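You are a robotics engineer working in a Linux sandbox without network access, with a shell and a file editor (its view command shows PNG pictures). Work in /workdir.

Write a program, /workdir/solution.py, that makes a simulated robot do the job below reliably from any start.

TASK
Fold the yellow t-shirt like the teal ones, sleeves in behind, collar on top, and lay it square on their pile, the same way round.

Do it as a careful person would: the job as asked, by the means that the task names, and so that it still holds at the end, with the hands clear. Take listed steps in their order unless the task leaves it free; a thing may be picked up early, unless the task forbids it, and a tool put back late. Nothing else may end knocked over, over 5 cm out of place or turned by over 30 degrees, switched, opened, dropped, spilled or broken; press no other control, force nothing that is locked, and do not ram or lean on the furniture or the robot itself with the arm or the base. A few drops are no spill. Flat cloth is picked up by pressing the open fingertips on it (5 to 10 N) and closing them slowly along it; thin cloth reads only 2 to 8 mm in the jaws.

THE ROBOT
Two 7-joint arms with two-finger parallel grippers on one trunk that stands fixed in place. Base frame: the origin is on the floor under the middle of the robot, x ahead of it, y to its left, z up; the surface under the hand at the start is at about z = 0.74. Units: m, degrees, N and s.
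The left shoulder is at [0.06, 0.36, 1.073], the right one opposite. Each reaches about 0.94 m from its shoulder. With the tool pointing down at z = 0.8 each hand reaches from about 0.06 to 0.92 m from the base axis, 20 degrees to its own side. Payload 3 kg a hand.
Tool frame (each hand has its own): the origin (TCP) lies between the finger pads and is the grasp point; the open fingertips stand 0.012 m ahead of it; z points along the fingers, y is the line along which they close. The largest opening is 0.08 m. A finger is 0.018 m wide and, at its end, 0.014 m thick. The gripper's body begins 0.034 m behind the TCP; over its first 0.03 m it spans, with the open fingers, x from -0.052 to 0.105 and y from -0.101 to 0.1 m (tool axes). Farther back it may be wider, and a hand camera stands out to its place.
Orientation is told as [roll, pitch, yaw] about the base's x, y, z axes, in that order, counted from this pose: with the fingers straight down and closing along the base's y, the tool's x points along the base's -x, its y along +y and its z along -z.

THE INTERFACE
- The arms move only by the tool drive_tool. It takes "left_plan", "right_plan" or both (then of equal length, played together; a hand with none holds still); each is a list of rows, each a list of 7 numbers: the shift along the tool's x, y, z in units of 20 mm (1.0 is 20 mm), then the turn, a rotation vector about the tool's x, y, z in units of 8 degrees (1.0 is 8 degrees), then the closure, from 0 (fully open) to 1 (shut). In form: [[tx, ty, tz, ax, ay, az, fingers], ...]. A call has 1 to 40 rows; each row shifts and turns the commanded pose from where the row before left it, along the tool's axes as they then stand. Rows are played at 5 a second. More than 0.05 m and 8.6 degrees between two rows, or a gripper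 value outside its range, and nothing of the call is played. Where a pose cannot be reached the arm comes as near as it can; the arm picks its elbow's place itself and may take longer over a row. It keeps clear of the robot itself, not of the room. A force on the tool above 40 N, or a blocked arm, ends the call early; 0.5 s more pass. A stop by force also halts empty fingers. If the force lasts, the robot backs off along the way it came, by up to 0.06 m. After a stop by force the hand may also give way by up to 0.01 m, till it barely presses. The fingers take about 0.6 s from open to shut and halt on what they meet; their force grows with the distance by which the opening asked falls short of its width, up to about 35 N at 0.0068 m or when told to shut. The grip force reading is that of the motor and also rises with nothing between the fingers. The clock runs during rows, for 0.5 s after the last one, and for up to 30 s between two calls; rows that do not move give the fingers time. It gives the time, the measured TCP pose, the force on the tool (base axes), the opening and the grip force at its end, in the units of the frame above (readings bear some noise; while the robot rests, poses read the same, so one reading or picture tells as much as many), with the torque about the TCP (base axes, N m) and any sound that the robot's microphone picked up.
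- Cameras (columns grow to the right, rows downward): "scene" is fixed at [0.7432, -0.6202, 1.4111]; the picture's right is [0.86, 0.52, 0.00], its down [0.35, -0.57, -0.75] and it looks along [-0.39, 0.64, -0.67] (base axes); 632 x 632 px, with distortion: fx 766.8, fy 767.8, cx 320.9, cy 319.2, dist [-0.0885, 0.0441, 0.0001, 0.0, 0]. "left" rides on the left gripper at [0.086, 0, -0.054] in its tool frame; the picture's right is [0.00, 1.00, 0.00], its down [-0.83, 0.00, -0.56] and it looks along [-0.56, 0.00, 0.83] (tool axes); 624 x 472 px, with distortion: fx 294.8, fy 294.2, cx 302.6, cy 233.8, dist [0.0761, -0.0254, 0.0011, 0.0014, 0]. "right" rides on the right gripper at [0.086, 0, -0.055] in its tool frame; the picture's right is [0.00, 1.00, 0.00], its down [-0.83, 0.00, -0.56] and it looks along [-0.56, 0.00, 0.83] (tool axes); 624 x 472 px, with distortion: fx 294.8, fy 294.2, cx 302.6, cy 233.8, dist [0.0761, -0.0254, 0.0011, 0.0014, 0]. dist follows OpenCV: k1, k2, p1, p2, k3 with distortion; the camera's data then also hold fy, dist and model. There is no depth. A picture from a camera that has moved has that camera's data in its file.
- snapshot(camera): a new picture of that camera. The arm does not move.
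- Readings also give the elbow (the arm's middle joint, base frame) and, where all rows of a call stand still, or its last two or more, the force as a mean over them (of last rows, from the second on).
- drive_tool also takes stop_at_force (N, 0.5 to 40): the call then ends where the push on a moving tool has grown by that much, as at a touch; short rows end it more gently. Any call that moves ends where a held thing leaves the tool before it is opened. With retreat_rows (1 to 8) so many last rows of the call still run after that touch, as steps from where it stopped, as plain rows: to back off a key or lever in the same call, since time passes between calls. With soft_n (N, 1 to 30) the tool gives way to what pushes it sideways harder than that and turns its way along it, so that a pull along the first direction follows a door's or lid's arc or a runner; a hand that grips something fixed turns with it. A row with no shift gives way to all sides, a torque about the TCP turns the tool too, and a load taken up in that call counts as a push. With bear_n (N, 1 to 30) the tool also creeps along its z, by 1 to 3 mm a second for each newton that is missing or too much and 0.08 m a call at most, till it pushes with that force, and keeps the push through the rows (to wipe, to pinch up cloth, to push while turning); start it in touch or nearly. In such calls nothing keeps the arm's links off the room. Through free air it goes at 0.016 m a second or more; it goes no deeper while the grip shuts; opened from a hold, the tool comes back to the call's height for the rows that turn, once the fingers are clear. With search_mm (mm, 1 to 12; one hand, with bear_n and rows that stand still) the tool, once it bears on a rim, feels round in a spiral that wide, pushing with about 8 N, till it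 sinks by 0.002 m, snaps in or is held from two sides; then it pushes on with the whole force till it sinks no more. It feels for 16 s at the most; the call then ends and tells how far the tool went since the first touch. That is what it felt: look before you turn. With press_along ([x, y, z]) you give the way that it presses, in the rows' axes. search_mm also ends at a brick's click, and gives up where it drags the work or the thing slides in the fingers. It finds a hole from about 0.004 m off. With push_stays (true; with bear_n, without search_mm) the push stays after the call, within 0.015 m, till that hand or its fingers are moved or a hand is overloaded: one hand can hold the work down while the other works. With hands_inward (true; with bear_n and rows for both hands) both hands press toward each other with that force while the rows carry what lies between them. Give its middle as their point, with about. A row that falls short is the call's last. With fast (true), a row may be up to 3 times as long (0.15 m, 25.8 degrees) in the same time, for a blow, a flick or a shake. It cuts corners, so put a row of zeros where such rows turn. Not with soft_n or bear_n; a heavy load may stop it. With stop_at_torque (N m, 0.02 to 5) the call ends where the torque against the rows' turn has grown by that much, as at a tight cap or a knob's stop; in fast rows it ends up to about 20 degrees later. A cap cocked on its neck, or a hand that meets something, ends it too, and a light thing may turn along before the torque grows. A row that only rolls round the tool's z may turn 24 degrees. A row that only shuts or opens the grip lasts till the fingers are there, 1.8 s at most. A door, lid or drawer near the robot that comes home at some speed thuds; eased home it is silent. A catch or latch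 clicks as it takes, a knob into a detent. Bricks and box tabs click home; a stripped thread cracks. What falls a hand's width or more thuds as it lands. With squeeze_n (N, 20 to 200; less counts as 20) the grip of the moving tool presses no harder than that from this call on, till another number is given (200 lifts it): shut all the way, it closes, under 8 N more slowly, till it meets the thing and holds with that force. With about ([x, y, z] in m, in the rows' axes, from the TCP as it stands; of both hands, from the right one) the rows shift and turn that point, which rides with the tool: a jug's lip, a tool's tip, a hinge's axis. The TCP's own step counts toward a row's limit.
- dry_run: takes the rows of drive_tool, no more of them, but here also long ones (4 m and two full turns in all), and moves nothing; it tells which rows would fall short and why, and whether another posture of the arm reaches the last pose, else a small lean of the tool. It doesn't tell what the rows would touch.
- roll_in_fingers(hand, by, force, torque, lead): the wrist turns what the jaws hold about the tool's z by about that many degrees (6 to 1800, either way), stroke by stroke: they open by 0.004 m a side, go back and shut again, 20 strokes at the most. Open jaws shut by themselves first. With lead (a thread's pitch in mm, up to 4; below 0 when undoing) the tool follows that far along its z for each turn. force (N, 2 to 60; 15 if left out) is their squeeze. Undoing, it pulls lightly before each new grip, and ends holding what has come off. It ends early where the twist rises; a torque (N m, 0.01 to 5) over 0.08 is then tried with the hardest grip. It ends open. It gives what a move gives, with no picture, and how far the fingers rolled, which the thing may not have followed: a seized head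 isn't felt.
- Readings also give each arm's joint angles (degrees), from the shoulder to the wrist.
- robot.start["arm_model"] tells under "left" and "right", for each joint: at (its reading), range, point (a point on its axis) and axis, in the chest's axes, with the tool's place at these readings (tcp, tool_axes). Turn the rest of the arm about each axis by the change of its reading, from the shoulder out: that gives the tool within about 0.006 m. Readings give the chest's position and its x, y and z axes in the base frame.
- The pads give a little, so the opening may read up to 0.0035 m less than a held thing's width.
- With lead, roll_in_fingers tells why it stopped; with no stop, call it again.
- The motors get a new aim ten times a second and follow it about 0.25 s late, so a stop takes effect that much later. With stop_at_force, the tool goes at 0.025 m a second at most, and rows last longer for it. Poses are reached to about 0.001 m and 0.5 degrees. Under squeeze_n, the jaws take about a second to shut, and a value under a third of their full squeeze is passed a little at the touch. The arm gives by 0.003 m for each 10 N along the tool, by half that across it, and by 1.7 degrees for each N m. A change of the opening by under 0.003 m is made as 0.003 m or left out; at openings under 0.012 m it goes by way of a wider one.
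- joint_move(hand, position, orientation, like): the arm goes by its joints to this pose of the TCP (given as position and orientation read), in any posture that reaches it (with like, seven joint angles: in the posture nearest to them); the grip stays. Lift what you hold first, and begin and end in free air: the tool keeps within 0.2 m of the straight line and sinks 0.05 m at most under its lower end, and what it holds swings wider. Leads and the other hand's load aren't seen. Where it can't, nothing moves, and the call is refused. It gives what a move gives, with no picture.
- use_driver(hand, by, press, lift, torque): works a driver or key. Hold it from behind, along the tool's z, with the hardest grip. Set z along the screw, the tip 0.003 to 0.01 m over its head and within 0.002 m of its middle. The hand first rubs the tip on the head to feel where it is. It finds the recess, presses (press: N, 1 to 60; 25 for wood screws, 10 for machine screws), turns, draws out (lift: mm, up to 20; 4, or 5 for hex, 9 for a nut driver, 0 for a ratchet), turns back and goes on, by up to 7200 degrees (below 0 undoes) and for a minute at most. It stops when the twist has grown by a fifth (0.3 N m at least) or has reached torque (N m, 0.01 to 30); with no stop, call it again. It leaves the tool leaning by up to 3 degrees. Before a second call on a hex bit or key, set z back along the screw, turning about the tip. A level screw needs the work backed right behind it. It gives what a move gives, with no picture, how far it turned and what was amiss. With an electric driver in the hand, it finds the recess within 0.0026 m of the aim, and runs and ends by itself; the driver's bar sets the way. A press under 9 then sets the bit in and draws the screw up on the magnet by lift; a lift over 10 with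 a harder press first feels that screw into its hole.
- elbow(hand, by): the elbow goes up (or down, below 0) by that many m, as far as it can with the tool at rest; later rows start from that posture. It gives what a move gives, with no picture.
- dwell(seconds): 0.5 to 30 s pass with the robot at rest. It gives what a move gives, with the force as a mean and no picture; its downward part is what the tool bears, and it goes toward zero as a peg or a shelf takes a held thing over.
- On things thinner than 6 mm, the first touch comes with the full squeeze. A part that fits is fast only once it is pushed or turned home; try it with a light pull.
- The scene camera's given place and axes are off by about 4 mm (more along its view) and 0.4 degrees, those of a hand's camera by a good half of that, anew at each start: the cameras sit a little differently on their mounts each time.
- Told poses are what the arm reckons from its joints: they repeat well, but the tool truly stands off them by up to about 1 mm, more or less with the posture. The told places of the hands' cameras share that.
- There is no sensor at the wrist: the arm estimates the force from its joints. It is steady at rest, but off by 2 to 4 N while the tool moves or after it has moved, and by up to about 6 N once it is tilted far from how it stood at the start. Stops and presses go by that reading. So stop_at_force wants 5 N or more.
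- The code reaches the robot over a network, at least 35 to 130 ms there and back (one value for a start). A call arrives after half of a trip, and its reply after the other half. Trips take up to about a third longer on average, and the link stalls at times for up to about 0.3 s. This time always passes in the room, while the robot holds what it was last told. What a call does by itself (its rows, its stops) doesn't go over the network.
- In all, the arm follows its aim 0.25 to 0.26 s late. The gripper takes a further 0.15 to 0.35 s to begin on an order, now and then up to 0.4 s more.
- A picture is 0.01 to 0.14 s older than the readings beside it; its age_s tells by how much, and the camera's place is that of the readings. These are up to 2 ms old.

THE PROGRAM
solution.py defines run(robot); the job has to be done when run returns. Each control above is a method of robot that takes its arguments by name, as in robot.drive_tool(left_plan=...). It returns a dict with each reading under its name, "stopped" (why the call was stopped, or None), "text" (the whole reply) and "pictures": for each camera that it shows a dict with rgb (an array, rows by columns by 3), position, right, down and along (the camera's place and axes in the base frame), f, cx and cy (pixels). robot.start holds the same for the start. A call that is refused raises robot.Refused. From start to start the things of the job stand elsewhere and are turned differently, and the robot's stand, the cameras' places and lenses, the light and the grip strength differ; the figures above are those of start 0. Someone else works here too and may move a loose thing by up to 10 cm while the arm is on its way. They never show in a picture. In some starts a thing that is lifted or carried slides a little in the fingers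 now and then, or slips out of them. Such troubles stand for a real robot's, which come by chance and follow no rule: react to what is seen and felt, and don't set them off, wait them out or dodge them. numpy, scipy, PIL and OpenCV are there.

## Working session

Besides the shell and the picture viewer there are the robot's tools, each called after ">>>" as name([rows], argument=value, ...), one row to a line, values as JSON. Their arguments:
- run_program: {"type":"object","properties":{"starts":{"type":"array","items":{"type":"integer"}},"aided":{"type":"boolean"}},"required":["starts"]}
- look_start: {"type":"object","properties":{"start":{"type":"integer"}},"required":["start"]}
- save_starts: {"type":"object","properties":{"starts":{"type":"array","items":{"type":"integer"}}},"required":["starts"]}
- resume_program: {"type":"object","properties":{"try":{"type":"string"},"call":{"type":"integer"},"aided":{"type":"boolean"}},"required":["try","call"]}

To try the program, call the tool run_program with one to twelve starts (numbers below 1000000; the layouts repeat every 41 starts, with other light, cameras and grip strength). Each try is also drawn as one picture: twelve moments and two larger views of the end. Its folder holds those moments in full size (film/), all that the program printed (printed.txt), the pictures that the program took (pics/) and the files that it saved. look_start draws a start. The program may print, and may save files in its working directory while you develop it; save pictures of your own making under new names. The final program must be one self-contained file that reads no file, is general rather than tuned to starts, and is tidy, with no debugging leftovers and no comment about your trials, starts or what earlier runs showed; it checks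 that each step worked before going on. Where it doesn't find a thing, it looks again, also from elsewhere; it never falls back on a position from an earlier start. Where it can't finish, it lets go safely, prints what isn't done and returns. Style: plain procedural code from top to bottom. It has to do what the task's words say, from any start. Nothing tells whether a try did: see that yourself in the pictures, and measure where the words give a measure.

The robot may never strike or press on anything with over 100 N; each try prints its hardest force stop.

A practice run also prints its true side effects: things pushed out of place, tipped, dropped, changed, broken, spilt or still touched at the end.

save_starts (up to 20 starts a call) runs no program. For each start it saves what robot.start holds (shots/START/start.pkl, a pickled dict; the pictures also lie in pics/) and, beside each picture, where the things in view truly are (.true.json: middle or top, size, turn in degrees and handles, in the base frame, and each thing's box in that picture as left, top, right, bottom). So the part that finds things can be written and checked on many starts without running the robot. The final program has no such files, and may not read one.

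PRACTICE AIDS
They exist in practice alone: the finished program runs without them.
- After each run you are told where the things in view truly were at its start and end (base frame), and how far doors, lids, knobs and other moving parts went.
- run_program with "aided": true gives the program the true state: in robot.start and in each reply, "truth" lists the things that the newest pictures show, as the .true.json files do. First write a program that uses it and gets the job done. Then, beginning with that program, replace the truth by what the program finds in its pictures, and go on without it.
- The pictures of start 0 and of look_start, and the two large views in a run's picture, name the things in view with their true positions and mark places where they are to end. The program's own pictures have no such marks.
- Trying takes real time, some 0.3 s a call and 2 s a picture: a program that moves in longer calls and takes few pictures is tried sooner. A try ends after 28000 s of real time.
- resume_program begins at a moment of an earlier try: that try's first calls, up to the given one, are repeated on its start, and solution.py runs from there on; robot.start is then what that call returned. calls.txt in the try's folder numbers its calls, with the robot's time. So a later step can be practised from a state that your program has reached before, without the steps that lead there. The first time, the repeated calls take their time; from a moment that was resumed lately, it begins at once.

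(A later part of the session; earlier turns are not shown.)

```bash
cd /workdir && mkdir -p dev && cat > dev/sheet.py <<'E'
import pickle,json,numpy as np,cv2
for g in range(5):
    rows=[]
    for s in range(g*8,g*8+8):
        d=pickle.load(open(f'shots/{s}/start.pkl','rb'))
        ims=[]
        for c in ['scene','left','right']:
            im=d['pictures'][c]['rgb']
            h=236
            im=cv2.resize(im,(int(im.shape[1]*h/im.shape[0]),h),interpolation=cv2.INTER_AREA)
            o=np.zeros((h,330,3),np.uint8); o[:,:min(330,im.shape[1])]=im[:,:330]
            ims.append(o)
        r=np.hstack(ims); cv2.putText(r,str(s),(5,20),0,0.7,(255,0,0),2)
        rows.append(r)
    im=np.hstack([np.vstack(rows[:4]),np.vstack(rows[4:])])
    cv2.imwrite(f'dev/sheet{g}.png',im[:,:,::-1])
for s in range(40):
    d=pickle.load(open(f'shots/{s}/start.pkl','rb'))
    th={}
    for c in ['scene','left','right']:
        for t in json.load(open(f'shots/{s}/pics/000_{c}.true.json'))['things']:
            t.pop('box',None)
            th[(t['name'],tuple(t['centre']))]=t
    print(s,d['left_position'],d['right_position'],d['pictures']['scene']['position'],d['pictures']['scene']['along'],d['pictures']['scene']['f'],d['pictures']['scene']['rgb'].shape,d['pictures']['left']['f'],d['pictures']['left']['rgb'].shape, d['chest position'])
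    for t in th.values():
        if t['name'].startswith('yellow'): print('    Y',t['centre'],t['top_z'],t['lies_open'])
        else: print('    ',t)
E
python3 dev/sheet.py
```

```text
0 [0.4849, 0.0104, 1.0549] [0.5058, -0.3942, 1.0521] [ 0.7432 -0.6202  1.4111] [-0.3863  0.6376 -0.6665] 766.8 (632, 632, 3) 294.8 (472, 624, 3) [-0.0001, 0.0001, 1.0729]
    Y [0.632, -0.176, 0.766] 0.813 0.24
     {'name': 'folded t-shirt', 'centre': [0.696, -0.6, 0.771], 'size': [0.189, 0.229, 0.021], 'yaw': -63.0, 'tilt': 0, 'foot_top_z': [0.761, 0.782]}
     {'name': 'folded t-shirt', 'centre': [0.703, -0.595, 0.75], 'size': [0.189, 0.229, 0.021], 'yaw': -65.0, 'tilt': 0, 'foot_top_z': [0.738, 0.762]}
1 [0.6455, 0.2562, 1.0447] [0.5943, -0.2288, 1.0905] [0.8934 0.426  1.461 ] [-0.4446 -0.5951 -0.6694] 766.8 (632, 632, 3) 294.8 (472, 624, 3) [-0.0001, 0.0001, 1.0731]
    Y [0.674, 0.009, 0.766] 0.813 0.24
     {'name': 'folded t-shirt', 'centre': [0.685, -0.34, 0.771], 'size': [0.189, 0.229, 0.021], 'yaw': -89.0, 'tilt': 0, 'foot_top_z': [0.761, 0.782]}
     {'name': 'folded t-shirt', 'centre': [0.695, -0.337, 0.75], 'size': [0.189, 0.229, 0.021], 'yaw': -92.0, 'tilt': 0, 'foot_top_z': [0.738, 0.762]}
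2 [0.5428, -0.0029, 1.0847] [0.4639, -0.4176, 1.0592] [ 0.0745 -0.6429  1.4158] [ 0.5238  0.6538 -0.5461] 755.8 (632, 632, 3) 294.8 (472, 624, 3) [-0.0001, -0.0, 1.0732]
    Y [0.578, -0.135, 0.766] 0.813 0.24
     {'name': 'folded t-shirt', 'centre': [0.591, -0.584, 0.771], 'size': [0.189, 0.229, 0.021], 'yaw': -99.0, 'tilt': 0, 'foot_top_z': [0.761, 0.782]}
     {'name': 'folded t-shirt', 'centre': [0.601, -0.588, 0.75], 'size': [0.189, 0.229, 0.021], 'yaw': -101.0, 'tilt': 0, 'foot_top_z': [0.738, 0.762]}
3 [0.581, 0.1326, 1.0011] [0.5147, -0.324, 1.037] [-0.0507 -0.6513  1.743 ] [ 0.5226  0.3932 -0.7565] 766.8 (632, 632, 3) 294.8 (472, 624, 3) [-0.0, -0.0001, 1.0731]
    Y [0.542, -0.107, 0.766] 0.813 0.24
     {'name': 'folded t-shirt', 'centre': [0.545, -0.551, 0.771], 'size': [0.189, 0.229, 0.021], 'yaw': -98.0, 'tilt': 0, 'foot_top_z': [0.761, 0.782]}
     {'name': 'folded t-shirt', 'centre': [0.555, -0.555, 0.75], 'size': [0.189, 0.229, 0.021], 'yaw': -101.0, 'tilt': 0, 'foot_top_z': [0.738, 0.762]}
4 [0.5427, 0.2205, 1.0586] [0.5041, -0.2889, 1.0645] [ 0.7883 -0.5059  1.4405] [-0.3977  0.6102 -0.6852] 766.8 (632, 632, 3) 294.8 (472, 624, 3) [-0.0002, 0.0002, 1.073]
    Y [0.661, -0.113, 0.766] 0.813 0.24
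     {'name': 'folded t-shirt', 'centre': [0.623, -0.37, 0.771], 'size': [0.189, 0.229, 0.021], 'yaw': -81.0, 'tilt': 0, 'foot_top_z': [0.761, 0.782]}
     {'name': 'folded t-shirt', 'centre': [0.634, -0.359, 0.75], 'size': [0.189, 0.229, 0.021], 'yaw': -84.0, 'tilt': 0, 'foot_top_z': [0.738, 0.762]}
5 [0.6171, 0.0298, 1.0962] [0.3841, -0.4264, 1.079] [0.2747 0.7565 1.5083] [ 0.1896 -0.8507 -0.4902] 766.8 (632, 632, 3) 294.8 (472, 624, 3) [0.0001, -0.0002, 1.0731]
    Y [0.516, -0.199, 0.766] 0.813 0.24
     {'name': 'folded t-shirt', 'centre': [0.452, -0.627, 0.771], 'size': [0.189, 0.229, 0.021], 'yaw': -92.0, 'tilt': 0, 'foot_top_z': [0.761, 0.782]}
     {'name': 'folded t-shirt', 'centre': [0.462, -0.626, 0.75], 'size': [0.189, 0.229, 0.021], 'yaw': -94.0, 'tilt': 0, 'foot_top_z': [0.738, 0.762]}
6 [0.626, 0.2088, 1.0511] [0.474, -0.2071, 1.0416] [0.1462 0.5136 1.2908] [ 0.5729 -0.7074 -0.4138] 734.2 (632, 632, 3) 294.8 (472, 624, 3) [-0.0, -0.0, 1.073]
    Y [0.65, -0.036, 0.766] 0.813 0.24
     {'name': 'folded t-shirt', 'centre': [0.536, -0.435, 0.771], 'size': [0.189, 0.229, 0.021], 'yaw': -68.0, 'tilt': 0, 'foot_top_z': [0.761, 0.782]}
     {'name': 'folded t-shirt', 'centre': [0.544, -0.427, 0.75], 'size': [0.189, 0.229, 0.021], 'yaw': -70.0, 'tilt': 0, 'foot_top_z': [0.738, 0.762]}
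7 [0.4872, 0.2017, 1.0387] [0.5735, -0.3171, 1.0061] [0.691 0.333 1.523] [-0.2709 -0.521  -0.8094] 766.8 (632, 632, 3) 294.8 (472, 624, 3) [0.0001, -0.0002, 1.0729]
    Y [0.652, -0.051, 0.766] 0.813 0.24
     {'name': 'folded t-shirt', 'centre': [0.663, -0.52, 0.771], 'size': [0.189, 0.229, 0.021], 'yaw': -61.0, 'tilt': 0, 'foot_top_z': [0.761, 0.782]}
     {'name': 'folded t-shirt', 'centre': [0.669, -0.516, 0.75], 'size': [0.189, 0.229, 0.021], 'yaw': -63.0, 'tilt': 0, 'foot_top_z': [0.738, 0.762]}
8 [0.5408, 0.1558, 1.1025] [0.5371, -0.2948, 1.0382] [ 0.8138 -0.4781  1.454 ] [-0.4221  0.568  -0.7065] 723.5 (632, 632, 3) 294.8 (472, 624, 3) [-0.0, -0.0001, 1.0729]
    Y [0.629, -0.168, 0.766] 0.813 0.24
     {'name': 'folded t-shirt', 'centre': [0.604, -0.42, 0.771], 'size': [0.189, 0.229, 0.021], 'yaw': -69.0, 'tilt': 0, 'foot_top_z': [0.761, 0.782]}
     {'name': 'folded t-shirt', 'centre': [0.612, -0.412, 0.75], 'size': [0.189, 0.229, 0.021], 'yaw': -71.0, 'tilt': 0, 'foot_top_z': [0.738, 0.762]}
9 [0.4795, 0.0741, 1.0282] [0.522, -0.4411, 1.0291] [0.75   0.309  1.4178] [-0.376  -0.6838 -0.6253] 766.8 (632, 632, 3) 294.8 (472, 624, 3) [0.0, -0.0001, 1.0731]
    Y [0.67, -0.261, 0.766] 0.813 0.24
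     {'name': 'folded t-shirt', 'centre': [0.565, -0.649, 0.771], 'size': [0.189, 0.229, 0.021], 'yaw': -80.0, 'tilt': 0, 'foot_top_z': [0.761, 0.782]}
     {'name': 'folded t-shirt', 'centre': [0.576, -0.637, 0.75], 'size': [0.189, 0.229, 0.021], 'yaw': -82.0, 'tilt': 0, 'foot_top_z': [0.738, 0.762]}
10 [0.5085, 0.218, 1.0236] [0.554, -0.184, 1.0392] [0.8451 0.503  1.3054] [-0.4695 -0.6699 -0.5752] 766.8 (632, 632, 3) 294.8 (472, 624, 3) [0.0, 0.0, 1.0728]
    Y [0.688, 0.064, 0.766] 0.813 0.24
     {'name': 'folded t-shirt', 'centre': [0.742, -0.311, 0.771], 'size': [0.189, 0.229, 0.021], 'yaw': -74.0, 'tilt': 0, 'foot_top_z': [0.761, 0.782]}
     {'name': 'folded t-shirt', 'centre': [0.752, -0.3, 0.75], 'size': [0.189, 0.229, 0.021], 'yaw': -76.0, 'tilt': 0, 'foot_top_z': [0.738, 0.762]}
11 [0.519, 0.2019, 1.0264] [0.6285, -0.2128, 1.0341] [ 0.4523 -0.6257  1.2911] [ 0.0982  0.8776 -0.4692] 766.8 (632, 632, 3) 294.8 (472, 624, 3) [0.0001, 0.0002, 1.073]
    Y [0.633, -0.02, 0.766] 0.813 0.24
     {'name': 'folded t-shirt', 'centre': [0.533, -0.407, 0.771], 'size': [0.189, 0.229, 0.021], 'yaw': -110.0, 'tilt': 0, 'foot_top_z': [0.761, 0.782]}
     {'name': 'folded t-shirt', 'centre': [0.543, -0.404, 0.75], 'size': [0.189, 0.229, 0.021], 'yaw': -113.0, 'tilt': 0, 'foot_top_z': [0.738, 0.762]}
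12 [0.4804, 0.0704, 1.0242] [0.4326, -0.3464, 1.0035] [ 0.7227 -0.6949  1.3701] [-0.2664  0.7489 -0.6069] 766.8 (632, 632, 3) 294.8 (472, 624, 3) [0.0, 0.0, 1.0729]
    Y [0.746, -0.176, 0.766] 0.813 0.24
     {'name': 'folded t-shirt', 'centre': [0.672, -0.52, 0.771], 'size': [0.189, 0.229, 0.021], 'yaw': -72.0, 'tilt': 0, 'foot_top_z': [0.761, 0.782]}
     {'name': 'folded t-shirt', 'centre': [0.681, -0.509, 0.75], 'size': [0.189, 0.229, 0.021], 'yaw': -75.0, 'tilt': 0, 'foot_top_z': [0.738, 0.762]}
13 [0.5918, 0.365, 1.0607] [0.5414, -0.1618, 1.0822] [-0.0918  0.8663  1.5575] [ 0.546  -0.6691 -0.5041] 766.8 (632, 632, 3) 294.8 (472, 624, 3) [0.0001, 0.0002, 1.0731]
    Y [0.548, 0.059, 0.766] 0.813 0.24
     {'name': 'folded t-shirt', 'centre': [0.541, -0.403, 0.771], 'size': [0.189, 0.229, 0.021], 'yaw': -67.0, 'tilt': 0, 'foot_top_z': [0.761, 0.782]}
     {'name': 'folded t-shirt', 'centre': [0.549, -0.396, 0.75], 'size': [0.189, 0.229, 0.021], 'yaw': -69.0, 'tilt': 0, 'foot_top_z': [0.738, 0.762]}
14 [0.4817, 0.0605, 1.008] [0.4697, -0.3722, 1.04] [ 0.7262 -0.5747  1.4274] [-0.3806  0.6383 -0.6691] 766.8 (632, 632, 3) 294.8 (472, 624, 3) [-0.0, -0.0002, 1.0729]
    Y [0.565, -0.077, 0.766] 0.813 0.24
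     {'name': 'folded t-shirt', 'centre': [0.652, -0.423, 0.771], 'size': [0.189, 0.229, 0.021], 'yaw': -98.0, 'tilt': 0, 'foot_top_z': [0.761, 0.782]}
     {'name': 'folded t-shirt', 'centre': [0.662, -0.427, 0.75], 'size': [0.189, 0.229, 0.021], 'yaw': -101.0, 'tilt': 0, 'foot_top_z': [0.738, 0.762]}
15 [0.5428, 0.1698, 1.0592] [0.5803, -0.3412, 1.0192] [0.7702 0.4855 1.3279] [-0.3247 -0.7696 -0.5497] 766.8 (632, 632, 3) 294.8 (472, 624, 3) [0.0001, -0.0, 1.0731]
    Y [0.643, -0.044, 0.766] 0.813 0.24
     {'name': 'folded t-shirt', 'centre': [0.623, -0.485, 0.771], 'size': [0.189, 0.229, 0.021], 'yaw': -57.0, 'tilt': 0, 'foot_top_z': [0.761, 0.782]}
     {'name': 'folded t-shirt', 'centre': [0.628, -0.48, 0.75], 'size': [0.189, 0.229, 0.021], 'yaw': -60.0, 'tilt': 0, 'foot_top_z': [0.738, 0.762]}
16 [0.559, 0.1917, 1.0137] [0.5757, -0.3319, 1.0019] [ 0.2049 -0.5748  1.4422] [ 0.4042  0.6592 -0.634 ] 703.5 (632, 632, 3) 294.8 (472, 624, 3) [-0.0001, 0.0001, 1.073]
    Y [0.485, 0.008, 0.766] 0.813 0.24
     {'name': 'folded t-shirt', 'centre': [0.575, -0.344, 0.771], 'size': [0.189, 0.229, 0.021], 'yaw': -79.0, 'tilt': 0, 'foot_top_z': [0.761, 0.782]}
     {'name': 'folded t-shirt', 'centre': [0.586, -0.332, 0.75], 'size': [0.189, 0.229, 0.021], 'yaw': -81.0, 'tilt': 0, 'foot_top_z': [0.738, 0.762]}
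17 [0.5277, 0.02, 1.018] [0.4803, -0.455, 1.1039] [ 0.1009 -0.7236  1.3495] [ 0.5253  0.7129 -0.4645] 766.8 (632, 632, 3) 294.8 (472, 624, 3) [0.0001, -0.0002, 1.073]
    Y [0.589, -0.127, 0.766] 0.813 0.24
     {'name': 'folded t-shirt', 'centre': [0.652, -0.575, 0.771], 'size': [0.189, 0.229, 0.021], 'yaw': -73.0, 'tilt': 0, 'foot_top_z': [0.761, 0.782]}
     {'name': 'folded t-shirt', 'centre': [0.662, -0.564, 0.75], 'size': [0.189, 0.229, 0.021], 'yaw': -76.0, 'tilt': 0, 'foot_top_z': [0.738, 0.762]}
18 [0.6506, 0.2029, 1.0811] [0.4675, -0.2471, 1.0611] [0.2247 0.5653 1.3985] [ 0.3697 -0.7513 -0.5468] 619.0 (632, 632, 3) 294.8 (472, 624, 3) [0.0, 0.0002, 1.0732]
    Y [0.525, -0.016, 0.766] 0.813 0.24
     {'name': 'folded t-shirt', 'centre': [0.546, -0.437, 0.771], 'size': [0.189, 0.229, 0.021], 'yaw': -103.0, 'tilt': 0, 'foot_top_z': [0.761, 0.782]}
     {'name': 'folded t-shirt', 'centre': [0.556, -0.438, 0.75], 'size': [0.189, 0.229, 0.021], 'yaw': -106.0, 'tilt': 0, 'foot_top_z': [0.738, 0.762]}
19 [0.5577, 0.0309, 1.0804] [0.4211, -0.4329, 1.0055] [ 0.8071 -0.6595  1.407 ] [-0.4752  0.6225 -0.6218] 768.0 (632, 632, 3) 294.8 (472, 624, 3) [0.0001, 0.0, 1.073]
    Y [0.584, -0.199, 0.766] 0.813 0.24
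     {'name': 'folded t-shirt', 'centre': [0.545, -0.658, 0.771], 'size': [0.189, 0.229, 0.021], 'yaw': -117.0, 'tilt': 0, 'foot_top_z': [0.761, 0.782]}
     {'name': 'folded t-shirt', 'centre': [0.553, -0.654, 0.75], 'size': [0.189, 0.229, 0.021], 'yaw': -120.0, 'tilt': 0, 'foot_top_z': [0.738, 0.762]}
20 [0.4068, 0.0547, 1.1015] [0.4503, -0.3517, 1.0341] [ 0.7052 -0.5731  1.4408] [-0.4094  0.6302 -0.6597] 766.8 (632, 632, 3) 294.8 (472, 624, 3) [0.0001, -0.0002, 1.073]
    Y [0.536, -0.149, 0.766] 0.813 0.24
     {'name': 'folded t-shirt', 'centre': [0.574, -0.561, 0.771], 'size': [0.189, 0.229, 0.021], 'yaw': -93.0, 'tilt': 0, 'foot_top_z': [0.761, 0.782]}
     {'name': 'folded t-shirt', 'centre': [0.584, -0.561, 0.75], 'size': [0.189, 0.229, 0.021], 'yaw': -95.0, 'tilt': 0, 'foot_top_z': [0.738, 0.762]}
21 [0.6359, 0.1924, 1.0864] [0.4597, -0.3241, 1.03] [0.3751 0.5218 1.387 ] [ 0.2906 -0.7962 -0.5306] 766.8 (632, 632, 3) 294.8 (472, 624, 3) [-0.0, -0.0, 1.0729]
    Y [0.69, -0.086, 0.766] 0.813 0.24
     {'name': 'folded t-shirt', 'centre': [0.647, -0.482, 0.771], 'size': [0.189, 0.229, 0.021], 'yaw': -76.0, 'tilt': 0, 'foot_top_z': [0.761, 0.782]}
     {'name': 'folded t-shirt', 'centre': [0.657, -0.47, 0.75], 'size': [0.189, 0.229, 0.021], 'yaw': -78.0, 'tilt': 0, 'foot_top_z': [0.738, 0.762]}
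22 [0.6259, 0.254, 1.0301] [0.5348, -0.3159, 1.0466] [ 0.1422 -0.5814  1.3424] [ 0.5379  0.687  -0.4886] 766.8 (632, 632, 3) 294.8 (472, 624, 3) [0.0001, 0.0001, 1.0729]
    Y [0.651, -0.116, 0.766] 0.813 0.24
     {'name': 'folded t-shirt', 'centre': [0.679, -0.453, 0.771], 'size': [0.189, 0.229, 0.021], 'yaw': -112.0, 'tilt': 0, 'foot_top_z': [0.761, 0.782]}
     {'name': 'folded t-shirt', 'centre': [0.688, -0.448, 0.75], 'size': [0.189, 0.229, 0.021], 'yaw': -114.0, 'tilt': 0, 'foot_top_z': [0.738, 0.762]}
23 [0.4068, 0.0569, 1.0791] [0.4012, -0.3425, 1.0152] [ 0.7798 -0.5777  1.4115] [-0.4971  0.5668 -0.657 ] 766.5 (632, 632, 3) 294.8 (472, 624, 3) [0.0, 0.0, 1.0731]
    Y [0.595, -0.195, 0.766] 0.813 0.24
     {'name': 'folded t-shirt', 'centre': [0.527, -0.553, 0.771], 'size': [0.189, 0.229, 0.021], 'yaw': -69.0, 'tilt': 0, 'foot_top_z': [0.761, 0.782]}
     {'name': 'folded t-shirt', 'centre': [0.535, -0.544, 0.75], 'size': [0.189, 0.229, 0.021], 'yaw': -71.0, 'tilt': 0, 'foot_top_z': [0.738, 0.762]}
24 [0.6202, 0.1459, 1.047] [0.5137, -0.3204, 1.0628] [ 0.1768 -0.6207  1.4185] [ 0.3704  0.7246 -0.5811] 760.5 (632, 632, 3) 294.8 (472, 624, 3) [0.0001, -0.0002, 1.073]
    Y [0.536, -0.09, 0.766] 0.813 0.24
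     {'name': 'folded t-shirt', 'centre': [0.489, -0.391, 0.771], 'size': [0.189, 0.229, 0.021], 'yaw': -105.0, 'tilt': 0, 'foot_top_z': [0.761, 0.782]}
     {'name': 'folded t-shirt', 'centre': [0.498, -0.39, 0.75], 'size': [0.189, 0.229, 0.021], 'yaw': -108.0, 'tilt': 0, 'foot_top_z': [0.738, 0.762]}
25 [0.6747, 0.1626, 1.0606] [0.4384, -0.2942, 1.0765] [ 0.8773 -0.4509  1.4738] [-0.4344  0.4713 -0.7675] 595.0 (632, 632, 3) 294.8 (472, 624, 3) [-0.0, -0.0001, 1.0729]
    Y [0.652, -0.218, 0.766] 0.813 0.24
26 [0.5992, -0.0043, 1.1025] [0.3772, -0.4366, 1.0844] [ 0.5868 -0.6621  1.5462] [-0.2144  0.6261 -0.7497] 766.8 (632, 632, 3) 294.8 (472, 624, 3) [0.0002, 0.0, 1.0729]
    Y [0.574, -0.169, 0.766] 0.813 0.24
     {'name': 'folded t-shirt', 'centre': [0.439, -0.517, 0.771], 'size': [0.189, 0.229, 0.021], 'yaw': -56.0, 'tilt': 0, 'foot_top_z': [0.761, 0.782]}
     {'name': 'folded t-shirt', 'centre': [0.444, -0.512, 0.75], 'size': [0.189, 0.229, 0.021], 'yaw': -59.0, 'tilt': 0, 'foot_top_z': [0.738, 0.762]}
27 [0.5019, 0.1475, 1.0464] [0.508, -0.192, 1.0692] [ 0.8967 -0.3262  1.4515] [-0.4687  0.4917 -0.7339] 766.8 (632, 632, 3) 294.8 (472, 624, 3) [-0.0, -0.0002, 1.073]
    Y [0.677, -0.015, 0.766] 0.813 0.24
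     {'name': 'folded t-shirt', 'centre': [0.724, -0.351, 0.771], 'size': [0.189, 0.229, 0.021], 'yaw': -111.0, 'tilt': 0, 'foot_top_z': [0.761, 0.782]}
     {'name': 'folded t-shirt', 'centre': [0.734, -0.348, 0.75], 'size': [0.189, 0.229, 0.021], 'yaw': -113.0, 'tilt': 0, 'foot_top_z': [0.738, 0.762]}
28 [0.4818, 0.0547, 0.9971] [0.4935, -0.3844, 1.1043] [0.8467 0.2428 1.4752] [-0.4696 -0.5498 -0.6908] 766.8 (632, 632, 3) 294.8 (472, 624, 3) [-0.0003, -0.0002, 1.0731]
    Y [0.709, -0.185, 0.766] 0.813 0.24
     {'name': 'folded t-shirt', 'centre': [0.585, -0.573, 0.771], 'size': [0.189, 0.229, 0.021], 'yaw': -116.0, 'tilt': 0, 'foot_top_z': [0.761, 0.782]}
     {'name': 'folded t-shirt', 'centre': [0.594, -0.569, 0.75], 'size': [0.189, 0.229, 0.021], 'yaw': -118.0, 'tilt': 0, 'foot_top_z': [0.738, 0.762]}
29 [0.5093, 0.2449, 1.0765] [0.5334, -0.303, 1.0348] [0.2013 0.5232 1.3742] [ 0.4446 -0.7244 -0.5269] 766.8 (632, 632, 3) 294.8 (472, 624, 3) [-0.0002, 0.0002, 1.0729]
    Y [0.557, -0.047, 0.766] 0.813 0.24
     {'name': 'folded t-shirt', 'centre': [0.692, -0.364, 0.771], 'size': [0.189, 0.229, 0.021], 'yaw': -110.0, 'tilt': 0, 'foot_top_z': [0.761, 0.782]}
     {'name': 'folded t-shirt', 'centre': [0.701, -0.362, 0.75], 'size': [0.189, 0.229, 0.021], 'yaw': -112.0, 'tilt': 0, 'foot_top_z': [0.738, 0.762]}
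30 [0.5071, 0.2359, 1.027] [0.6381, -0.287, 1.0616] [ 0.2733 -0.5873  1.3127] [ 0.4772  0.7508 -0.4567] 766.8 (632, 632, 3) 294.8 (472, 624, 3) [-0.0001, 0.0002, 1.0731]
    Y [0.713, -0.059, 0.766] 0.813 0.24
     {'name': 'folded t-shirt', 'centre': [0.651, -0.306, 0.771], 'size': [0.189, 0.229, 0.021], 'yaw': -75.0, 'tilt': 0, 'foot_top_z': [0.761, 0.782]}
     {'name': 'folded t-shirt', 'centre': [0.661, -0.294, 0.75], 'size': [0.189, 0.229, 0.021], 'yaw': -78.0, 'tilt': 0, 'foot_top_z': [0.738, 0.762]}
31 [0.5926, 0.2175, 1.0712] [0.4412, -0.2642, 0.9971] [ 0.8092 -0.5059  1.4003] [-0.4389  0.6464 -0.6241] 766.0 (632, 632, 3) 294.8 (472, 624, 3) [0.0, 0.0002, 1.0731]
    Y [0.617, -0.054, 0.766] 0.813 0.24
     {'name': 'folded t-shirt', 'centre': [0.688, -0.358, 0.771], 'size': [0.189, 0.229, 0.021], 'yaw': -121.0, 'tilt': 0, 'foot_top_z': [0.761, 0.782]}
     {'name': 'folded t-shirt', 'centre': [0.696, -0.355, 0.75], 'size': [0.189, 0.229, 0.021], 'yaw': -124.0, 'tilt': 0, 'foot_top_z': [0.738, 0.762]}
32 [0.6154, 0.2274, 1.0078] [0.5361, -0.2349, 1.046] [ 0.1798 -0.4734  1.3559] [ 0.5185  0.6482 -0.5576] 766.8 (632, 632, 3) 294.8 (472, 624, 3) [-0.0001, 0.0001, 1.0729]
    Y [0.672, -0.1, 0.766] 0.813 0.24
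     {'name': 'folded t-shirt', 'centre': [0.598, -0.506, 0.771], 'size': [0.189, 0.229, 0.021], 'yaw': -68.0, 'tilt': 0, 'foot_top_z': [0.761, 0.782]}
     {'name': 'folded t-shirt', 'centre': [0.606, -0.498, 0.75], 'size': [0.189, 0.229, 0.021], 'yaw': -71.0, 'tilt': 0, 'foot_top_z': [0.738, 0.762]}
33 [0.634, 0.1103, 1.0743] [0.464, -0.3749, 1.0499] [ 0.6782 -0.7382  1.3766] [-0.3163  0.7433 -0.5895] 766.8 (632, 632, 3) 294.8 (472, 624, 3) [0.0, -0.0, 1.0729]
    Y [0.543, -0.211, 0.766] 0.813 0.24
     {'name': 'folded t-shirt', 'centre': [0.584, -0.58, 0.771], 'size': [0.189, 0.229, 0.021], 'yaw': -88.0, 'tilt': 0, 'foot_top_z': [0.761, 0.782]}
     {'name': 'folded t-shirt', 'centre': [0.594, -0.576, 0.75], 'size': [0.189, 0.229, 0.021], 'yaw': -91.0, 'tilt': 0, 'foot_top_z': [0.738, 0.762]}
34 [0.5827, 0.1802, 1.0928] [0.5595, -0.2732, 1.0785] [ 0.9201 -0.4894  1.4089] [-0.4992  0.5696 -0.653 ] 723.2 (632, 632, 3) 294.8 (472, 624, 3) [0.0002, -0.0, 1.0729]
    Y [0.734, -0.123, 0.766] 0.813 0.24
     {'name': 'folded t-shirt', 'centre': [0.673, -0.46, 0.771], 'size': [0.189, 0.229, 0.021], 'yaw': -71.0, 'tilt': 0, 'foot_top_z': [0.761, 0.782]}
     {'name': 'folded t-shirt', 'centre': [0.682, -0.45, 0.75], 'size': [0.189, 0.229, 0.021], 'yaw': -74.0, 'tilt': 0, 'foot_top_z': [0.738, 0.762]}
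35 [0.5282, 0.152, 1.0456] [0.5409, -0.2972, 1.0535] [ 0.157  -0.584   1.2774] [ 0.546   0.7213 -0.4262] 766.8 (632, 632, 3) 294.8 (472, 624, 3) [-0.0001, 0.0001, 1.0729]
    Y [0.648, -0.077, 0.766] 0.813 0.24
     {'name': 'folded t-shirt', 'centre': [0.519, -0.418, 0.771], 'size': [0.189, 0.229, 0.021], 'yaw': -85.0, 'tilt': 0, 'foot_top_z': [0.761, 0.782]}
     {'name': 'folded t-shirt', 'centre': [0.531, -0.41, 0.75], 'size': [0.189, 0.229, 0.021], 'yaw': -87.0, 'tilt': 0, 'foot_top_z': [0.738, 0.762]}
36 [0.4081, 0.0468, 1.0887] [0.5251, -0.2994, 1.0975] [0.6828 0.3407 1.406 ] [-0.3258 -0.6782 -0.6587] 766.8 (632, 632, 3) 294.8 (472, 624, 3) [-0.0001, -0.0002, 1.0731]
    Y [0.611, -0.09, 0.766] 0.813 0.24
     {'name': 'folded t-shirt', 'centre': [0.512, -0.502, 0.771], 'size': [0.189, 0.229, 0.021], 'yaw': -91.0, 'tilt': 0, 'foot_top_z': [0.761, 0.782]}
     {'name': 'folded t-shirt', 'centre': [0.522, -0.5, 0.75], 'size': [0.189, 0.229, 0.021], 'yaw': -93.0, 'tilt': 0, 'foot_top_z': [0.738, 0.762]}
37 [0.6193, 0.3154, 1.0462] [0.5951, -0.2285, 1.0615] [ 0.829  -0.4224  1.4487] [-0.3621  0.6323 -0.6849] 766.8 (632, 632, 3) 294.8 (472, 624, 3) [-0.0, -0.0, 1.0731]
    Y [0.637, -0.044, 0.766] 0.813 0.24
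     {'name': 'folded t-shirt', 'centre': [0.534, -0.364, 0.771], 'size': [0.189, 0.229, 0.021], 'yaw': -117.0, 'tilt': 0, 'foot_top_z': [0.761, 0.782]}
     {'name': 'folded t-shirt', 'centre': [0.543, -0.36, 0.75], 'size': [0.189, 0.229, 0.021], 'yaw': -119.0, 'tilt': 0, 'foot_top_z': [0.738, 0.762]}
38 [0.548, 0.2136, 1.0567] [0.4772, -0.3042, 1.0904] [ 0.1452 -0.5555  1.397 ] [ 0.4706  0.6855 -0.5555] 766.8 (632, 632, 3) 294.8 (472, 624, 3) [-0.0, -0.0001, 1.073]
    Y [0.594, -0.12, 0.766] 0.813 0.24
     {'name': 'folded t-shirt', 'centre': [0.618, -0.346, 0.771], 'size': [0.189, 0.229, 0.021], 'yaw': -68.0, 'tilt': 0, 'foot_top_z': [0.761, 0.782]}
     {'name': 'folded t-shirt', 'centre': [0.626, -0.338, 0.75], 'size': [0.189, 0.229, 0.021], 'yaw': -71.0, 'tilt': 0, 'foot_top_z': [0.738, 0.762]}
39 [0.551, 0.2791, 1.0931] [0.5966, -0.2968, 1.013] [0.9272 0.4519 1.4602] [-0.5077 -0.5507 -0.6625] 749.9 (632, 632, 3) 294.8 (472, 624, 3) [0.0001, -0.0001, 1.073]
    Y [0.709, -0.059, 0.766] 0.813 0.24
     {'name': 'folded t-shirt', 'centre': [0.798, -0.442, 0.771], 'size': [0.189, 0.229, 0.021], 'yaw': -78.0, 'tilt': 0, 'foot_top_z': [0.761, 0.782]}
     {'name': 'folded t-shirt', 'centre': [0.809, -0.43, 0.75], 'size': [0.189, 0.229, 0.021], 'yaw': -80.0, 'tilt': 0, 'foot_top_z': [0.738, 0.762]}
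```

View /workdir/dev/sheet0.png

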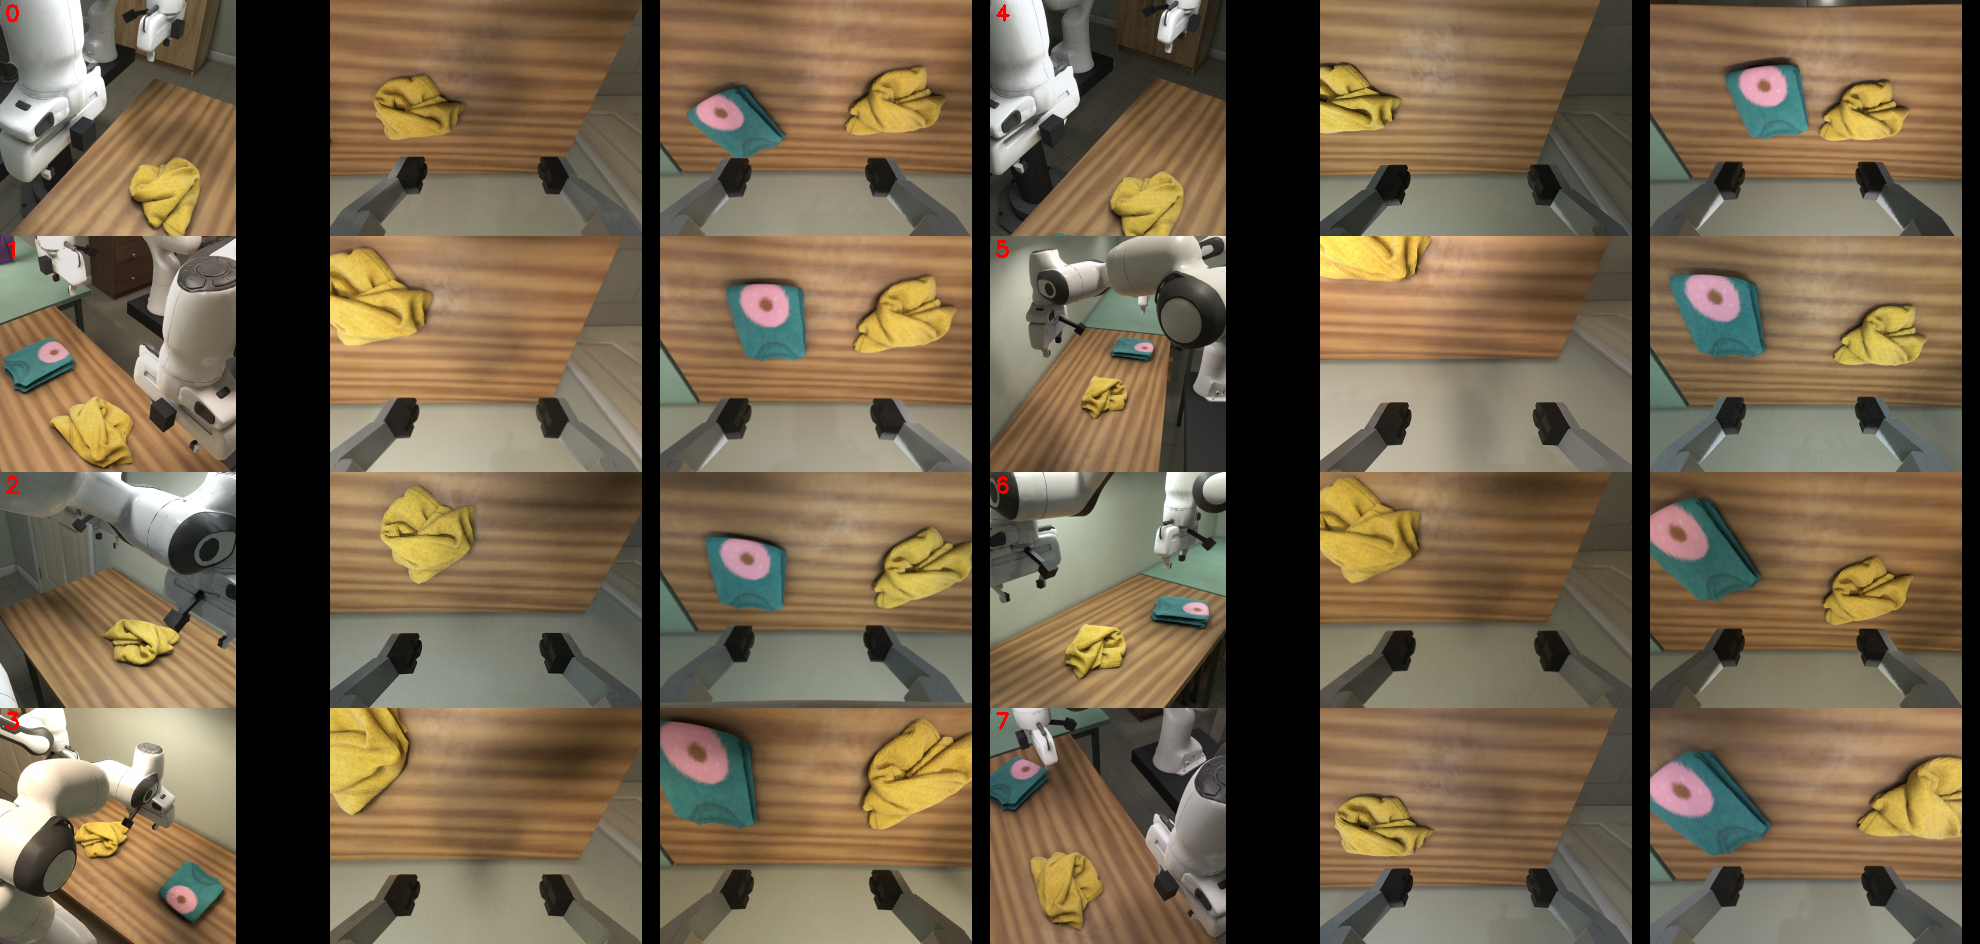

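View /workdir/dev/sheet3.png

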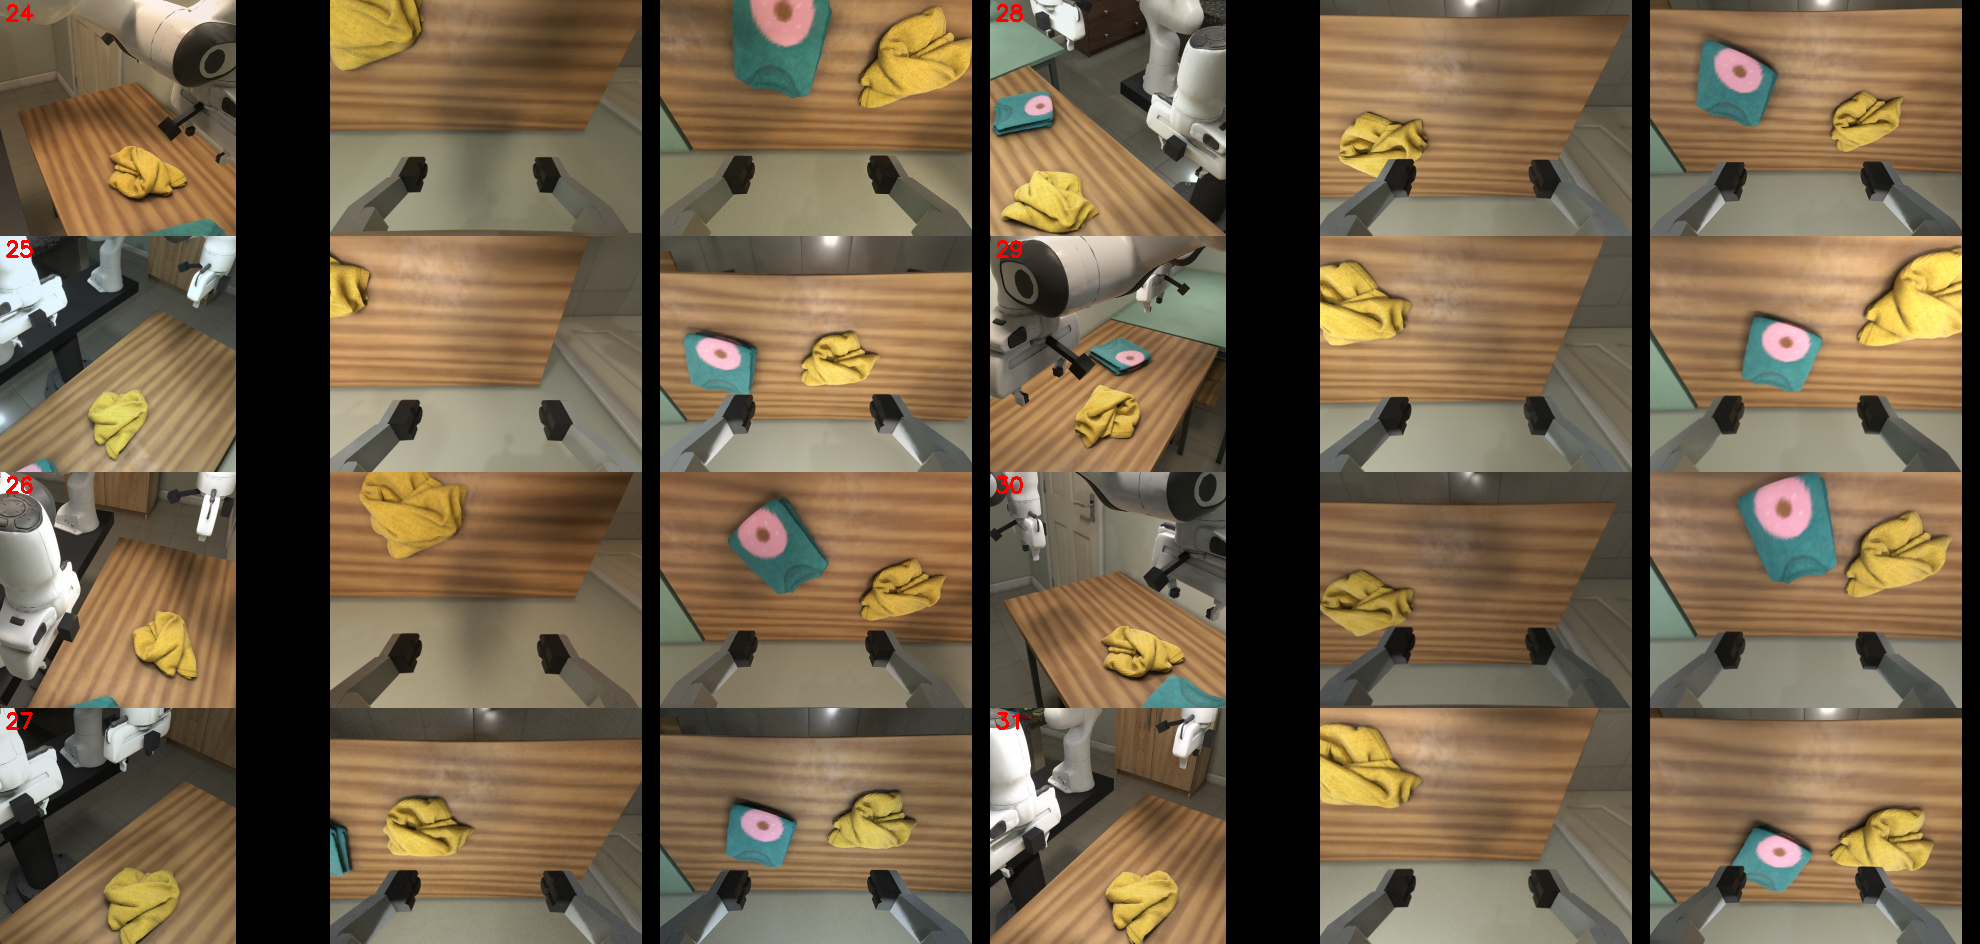

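```bash
cd /workdir && cat > dev/geo.py <<'E'
import numpy as np,cv2,json,pickle
def project(p,P):
    d=P-np.array(p['position'])
    z=d@np.array(p['along']); x=d@np.array(p['right'])/z; y=d@np.array(p['down'])/z
    k1,k2,p1,p2,k3=p['dist']; r=x*x+y*y
    s=1+k1*r+k2*r*r+k3*r**3
    u=(x*s+2*p1*x*y+p2*(r+2*x*x))*p['f']+p['cx']; v=(y*s+p1*(r+2*y*y)+2*p2*x*y)*p['fy']+p['cy']
    bad=(z<0.01)|(r>2.2)
    return np.where(bad,-99,u),np.where(bad,-99,v)
def ortho(p,z=0.74,res=0.002,x0=0.1,x1=1.3,y0=-1.1,y1=0.9):
    xs=np.arange(x1,x0,-res); ys=np.arange(y1,y0,-res)
    X,Y=np.meshgrid(xs,ys,indexing='ij')
    u,v=project(p,np.dstack([X,Y,np.full_like(X,z)]))
    return cv2.remap(p['rgb'],u.astype('f'),v.astype('f'),cv2.INTER_LINEAR)
def load(png):
    p=json.load(open(png[:-4]+'.json')); p['rgb']=cv2.imread(png)[:,:,::-1].copy(); return p
E
cat > dev/t.py <<'E'
import sys; sys.path.insert(0,'dev')
from geo import *
for s in range(40):
    for c in ['scene','left','right']:
        t=[t for t in json.load(open(f'shots/{s}/pics/000_{c}.true.json'))['things'] if t['name'].startswith('yel')]
        if t: break
    t=t[0]
    o=np.array(t['own_corners']); c=np.array(t['centre']); n=np.array(t['neck'])
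    d=n-o[3]
    print(s,round(np.degrees(np.arctan2(d[1],d[0]))),np.round(np.linalg.norm(d),3),end='; ')
rows=[]
for s in [0,4,5,10]:
    d=pickle.load(open(f'shots/{s}/start.pkl','rb'))
    ims=[ortho(d['pictures'][c],res=0.004) for c in ['scene','left','right']]
    for im in ims:
        for x in np.arange(0.2,1.3,0.2): 
            cv2.line(im,(0,int((1.3-x)/.004)),(500,int((1.3-x)/.004)),(0,0,255),1); cv2.putText(im,'%.1f'%x,(0,int((1.3-x)/.004)),0,.4,(255,255,255))
        for y in np.arange(-1,.9,0.2): 
            cv2.line(im,(int((.9-y)/.004),0),(int((.9-y)/.004),300),(0,0,255),1); cv2.putText(im,'%.1f'%y,(int((.9-y)/.004),295),0,.4,(255,255,255))
    rows.append(np.hstack(ims))
cv2.imwrite('dev/o.png',np.vstack(rows)[:,:,::-1])
E
python3 dev/t.py
```

```text
0 102 0.2; 1 105 0.199; 2 127 0.2; 3 134 0.2; 4 99 0.2; 5 93 0.199; 6 117 0.199; 7 90 0.2; 8 98 0.2; 9 104 0.2; 10 112 0.2; 11 129 0.201; 12 117 0.2; 13 101 0.2; 14 108 0.201; 15 88 0.2; 16 86 0.2; 17 134 0.2; 18 99 0.199; 19 118 0.2; 20 85 0.201; 21 132 0.2; 22 95 0.201; 23 131 0.2; 24 115 0.2; 25 102 0.199; 26 117 0.2; 27 94 0.2; 28 133 0.201; 29 103 0.2; 30 116 0.2; 31 90 0.2; 32 115 0.199; 33 111 0.2; 34 117 0.2; 35 121 0.2; 36 93 0.2; 37 99 0.201; 38 107 0.2; 39 97 0.2; 
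```

View /workdir/dev/o.png

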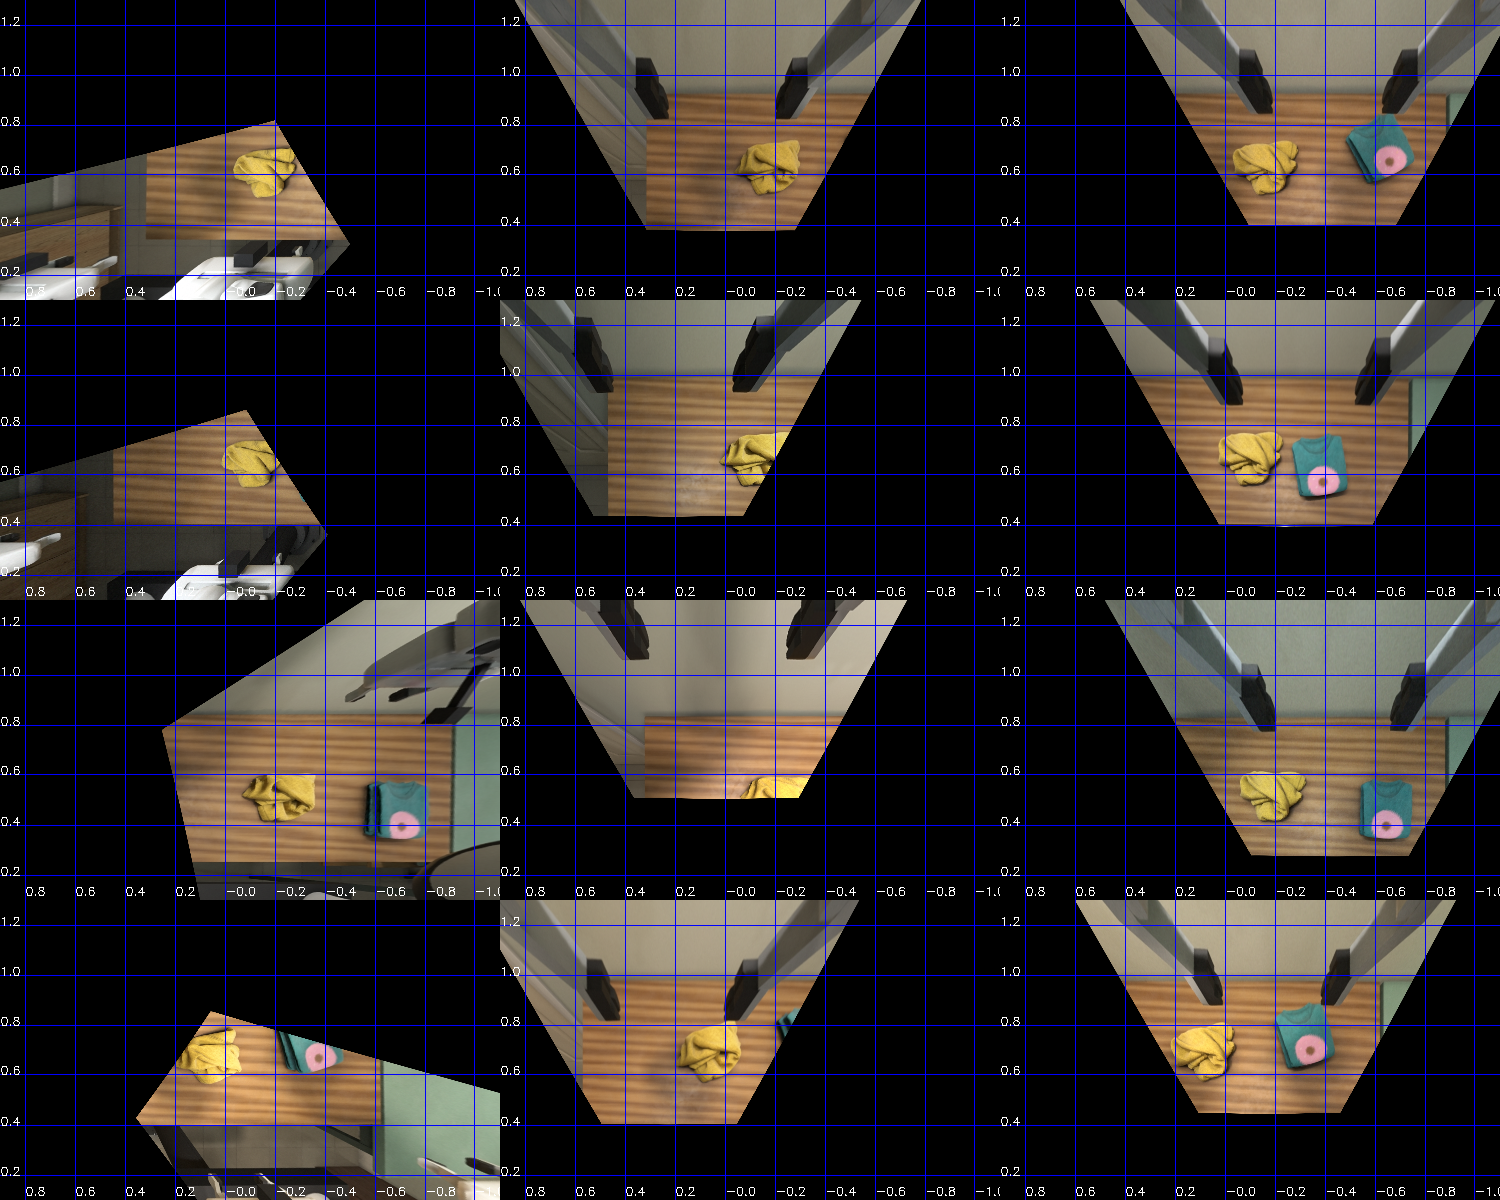

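```bash
cd /workdir && cat > solution.py <<'E'
import time, os, json
import numpy as np, cv2
from scipy.spatial.transform import Rotation as Rot
R0=np.diag([-1.,1,-1])
def ori(r=0,p=0,y=0): return Rot.from_euler('xyz',[r,p,y],degrees=True).as_matrix()@R0
def run(robot):
    S={'r':robot.start}; G={'left':0.,'right':0.}
    print(os.getcwd(), os.getpid(), os.path.exists('/workdir/dev'), [a for a in dir(robot) if a[0]!='_'])
    def pose(h): return np.array(S['r'][h+'_position']), ori(*S['r'][h+'_orientation'])
    def move(step=0.045,opts={},**T):
        n=1
        for h,(p,R) in T.items():
            p0,Ra=pose(h)
            n=max(n,int(np.ceil(np.linalg.norm(np.array(p)-p0)/step)),int(np.ceil(np.degrees(Rot.from_matrix(Ra.T@R).magnitude())/8.4)))
        plans={}
        for h,(p,R) in T.items():
            p0,Ra=pose(h); rv=Rot.from_matrix(Ra.T@R).as_rotvec()/n; rows=[]
            for i in range(n):
                rows.append([*map(float,Ra.T@(np.array(p)-p0)/n/0.02),*map(float,np.degrees(rv)/8),G[h]])
                Ra=Ra@Rot.from_rotvec(rv).as_matrix()
            plans[h+'_plan']=rows
        call(**plans,**opts)
    def call(**k):
        t=time.time(); t0=S['r']['time_s']
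        S['r']=r=robot.drive_tool(**k)
        print('real %.1f sim %.1f'%(time.time()-t,r['time_s']-t0),r['stopped'],list(r['pictures']),r['left_position'],r['left_orientation'],r['left_width'],r['left_wrist_force'],r['right_position'],r['right_orientation'],r['right_width'],r['right_wrist_force'],flush=True)
    def snap(c):
        t=time.time(); r=robot.snapshot(camera=c); print('snap',time.time()-t,r.get('time_s'),list(r),r.get('truth'),flush=True)
    move(left=([0.5,0.1,1.25],ori(0,30,0)),right=([0.6,-0.3,1.05],ori(0,30,0)))
    print(S['r']['text'])
    snap('left');snap('right')
    move(right=([0.66,-0.18,0.95],ori(0,30,0)))
    snap('right')
    move(right=([0.705,-0.265,0.80],ori(0,0,0)))
    move(right=([0.705,-0.265,0.74],ori(0,0,0)),opts=dict(stop_at_force=6))
    print(S['r']['text'])
    call(right_plan=[[0,0,0,0,0,0,g] for g in np.linspace(0.125,1,8).tolist()+[1,1]],bear_n=7); G['right']=1.
    print(S['r']['text'])
    snap('right')
    move(right=([0.6,-0.15,1.35],ori(0,0,0)),left=([0.55,0.4,1.15],ori(0,-50,-90)))
    snap('left');snap('right');snap('scene')
E
```

```text
(no output)
```

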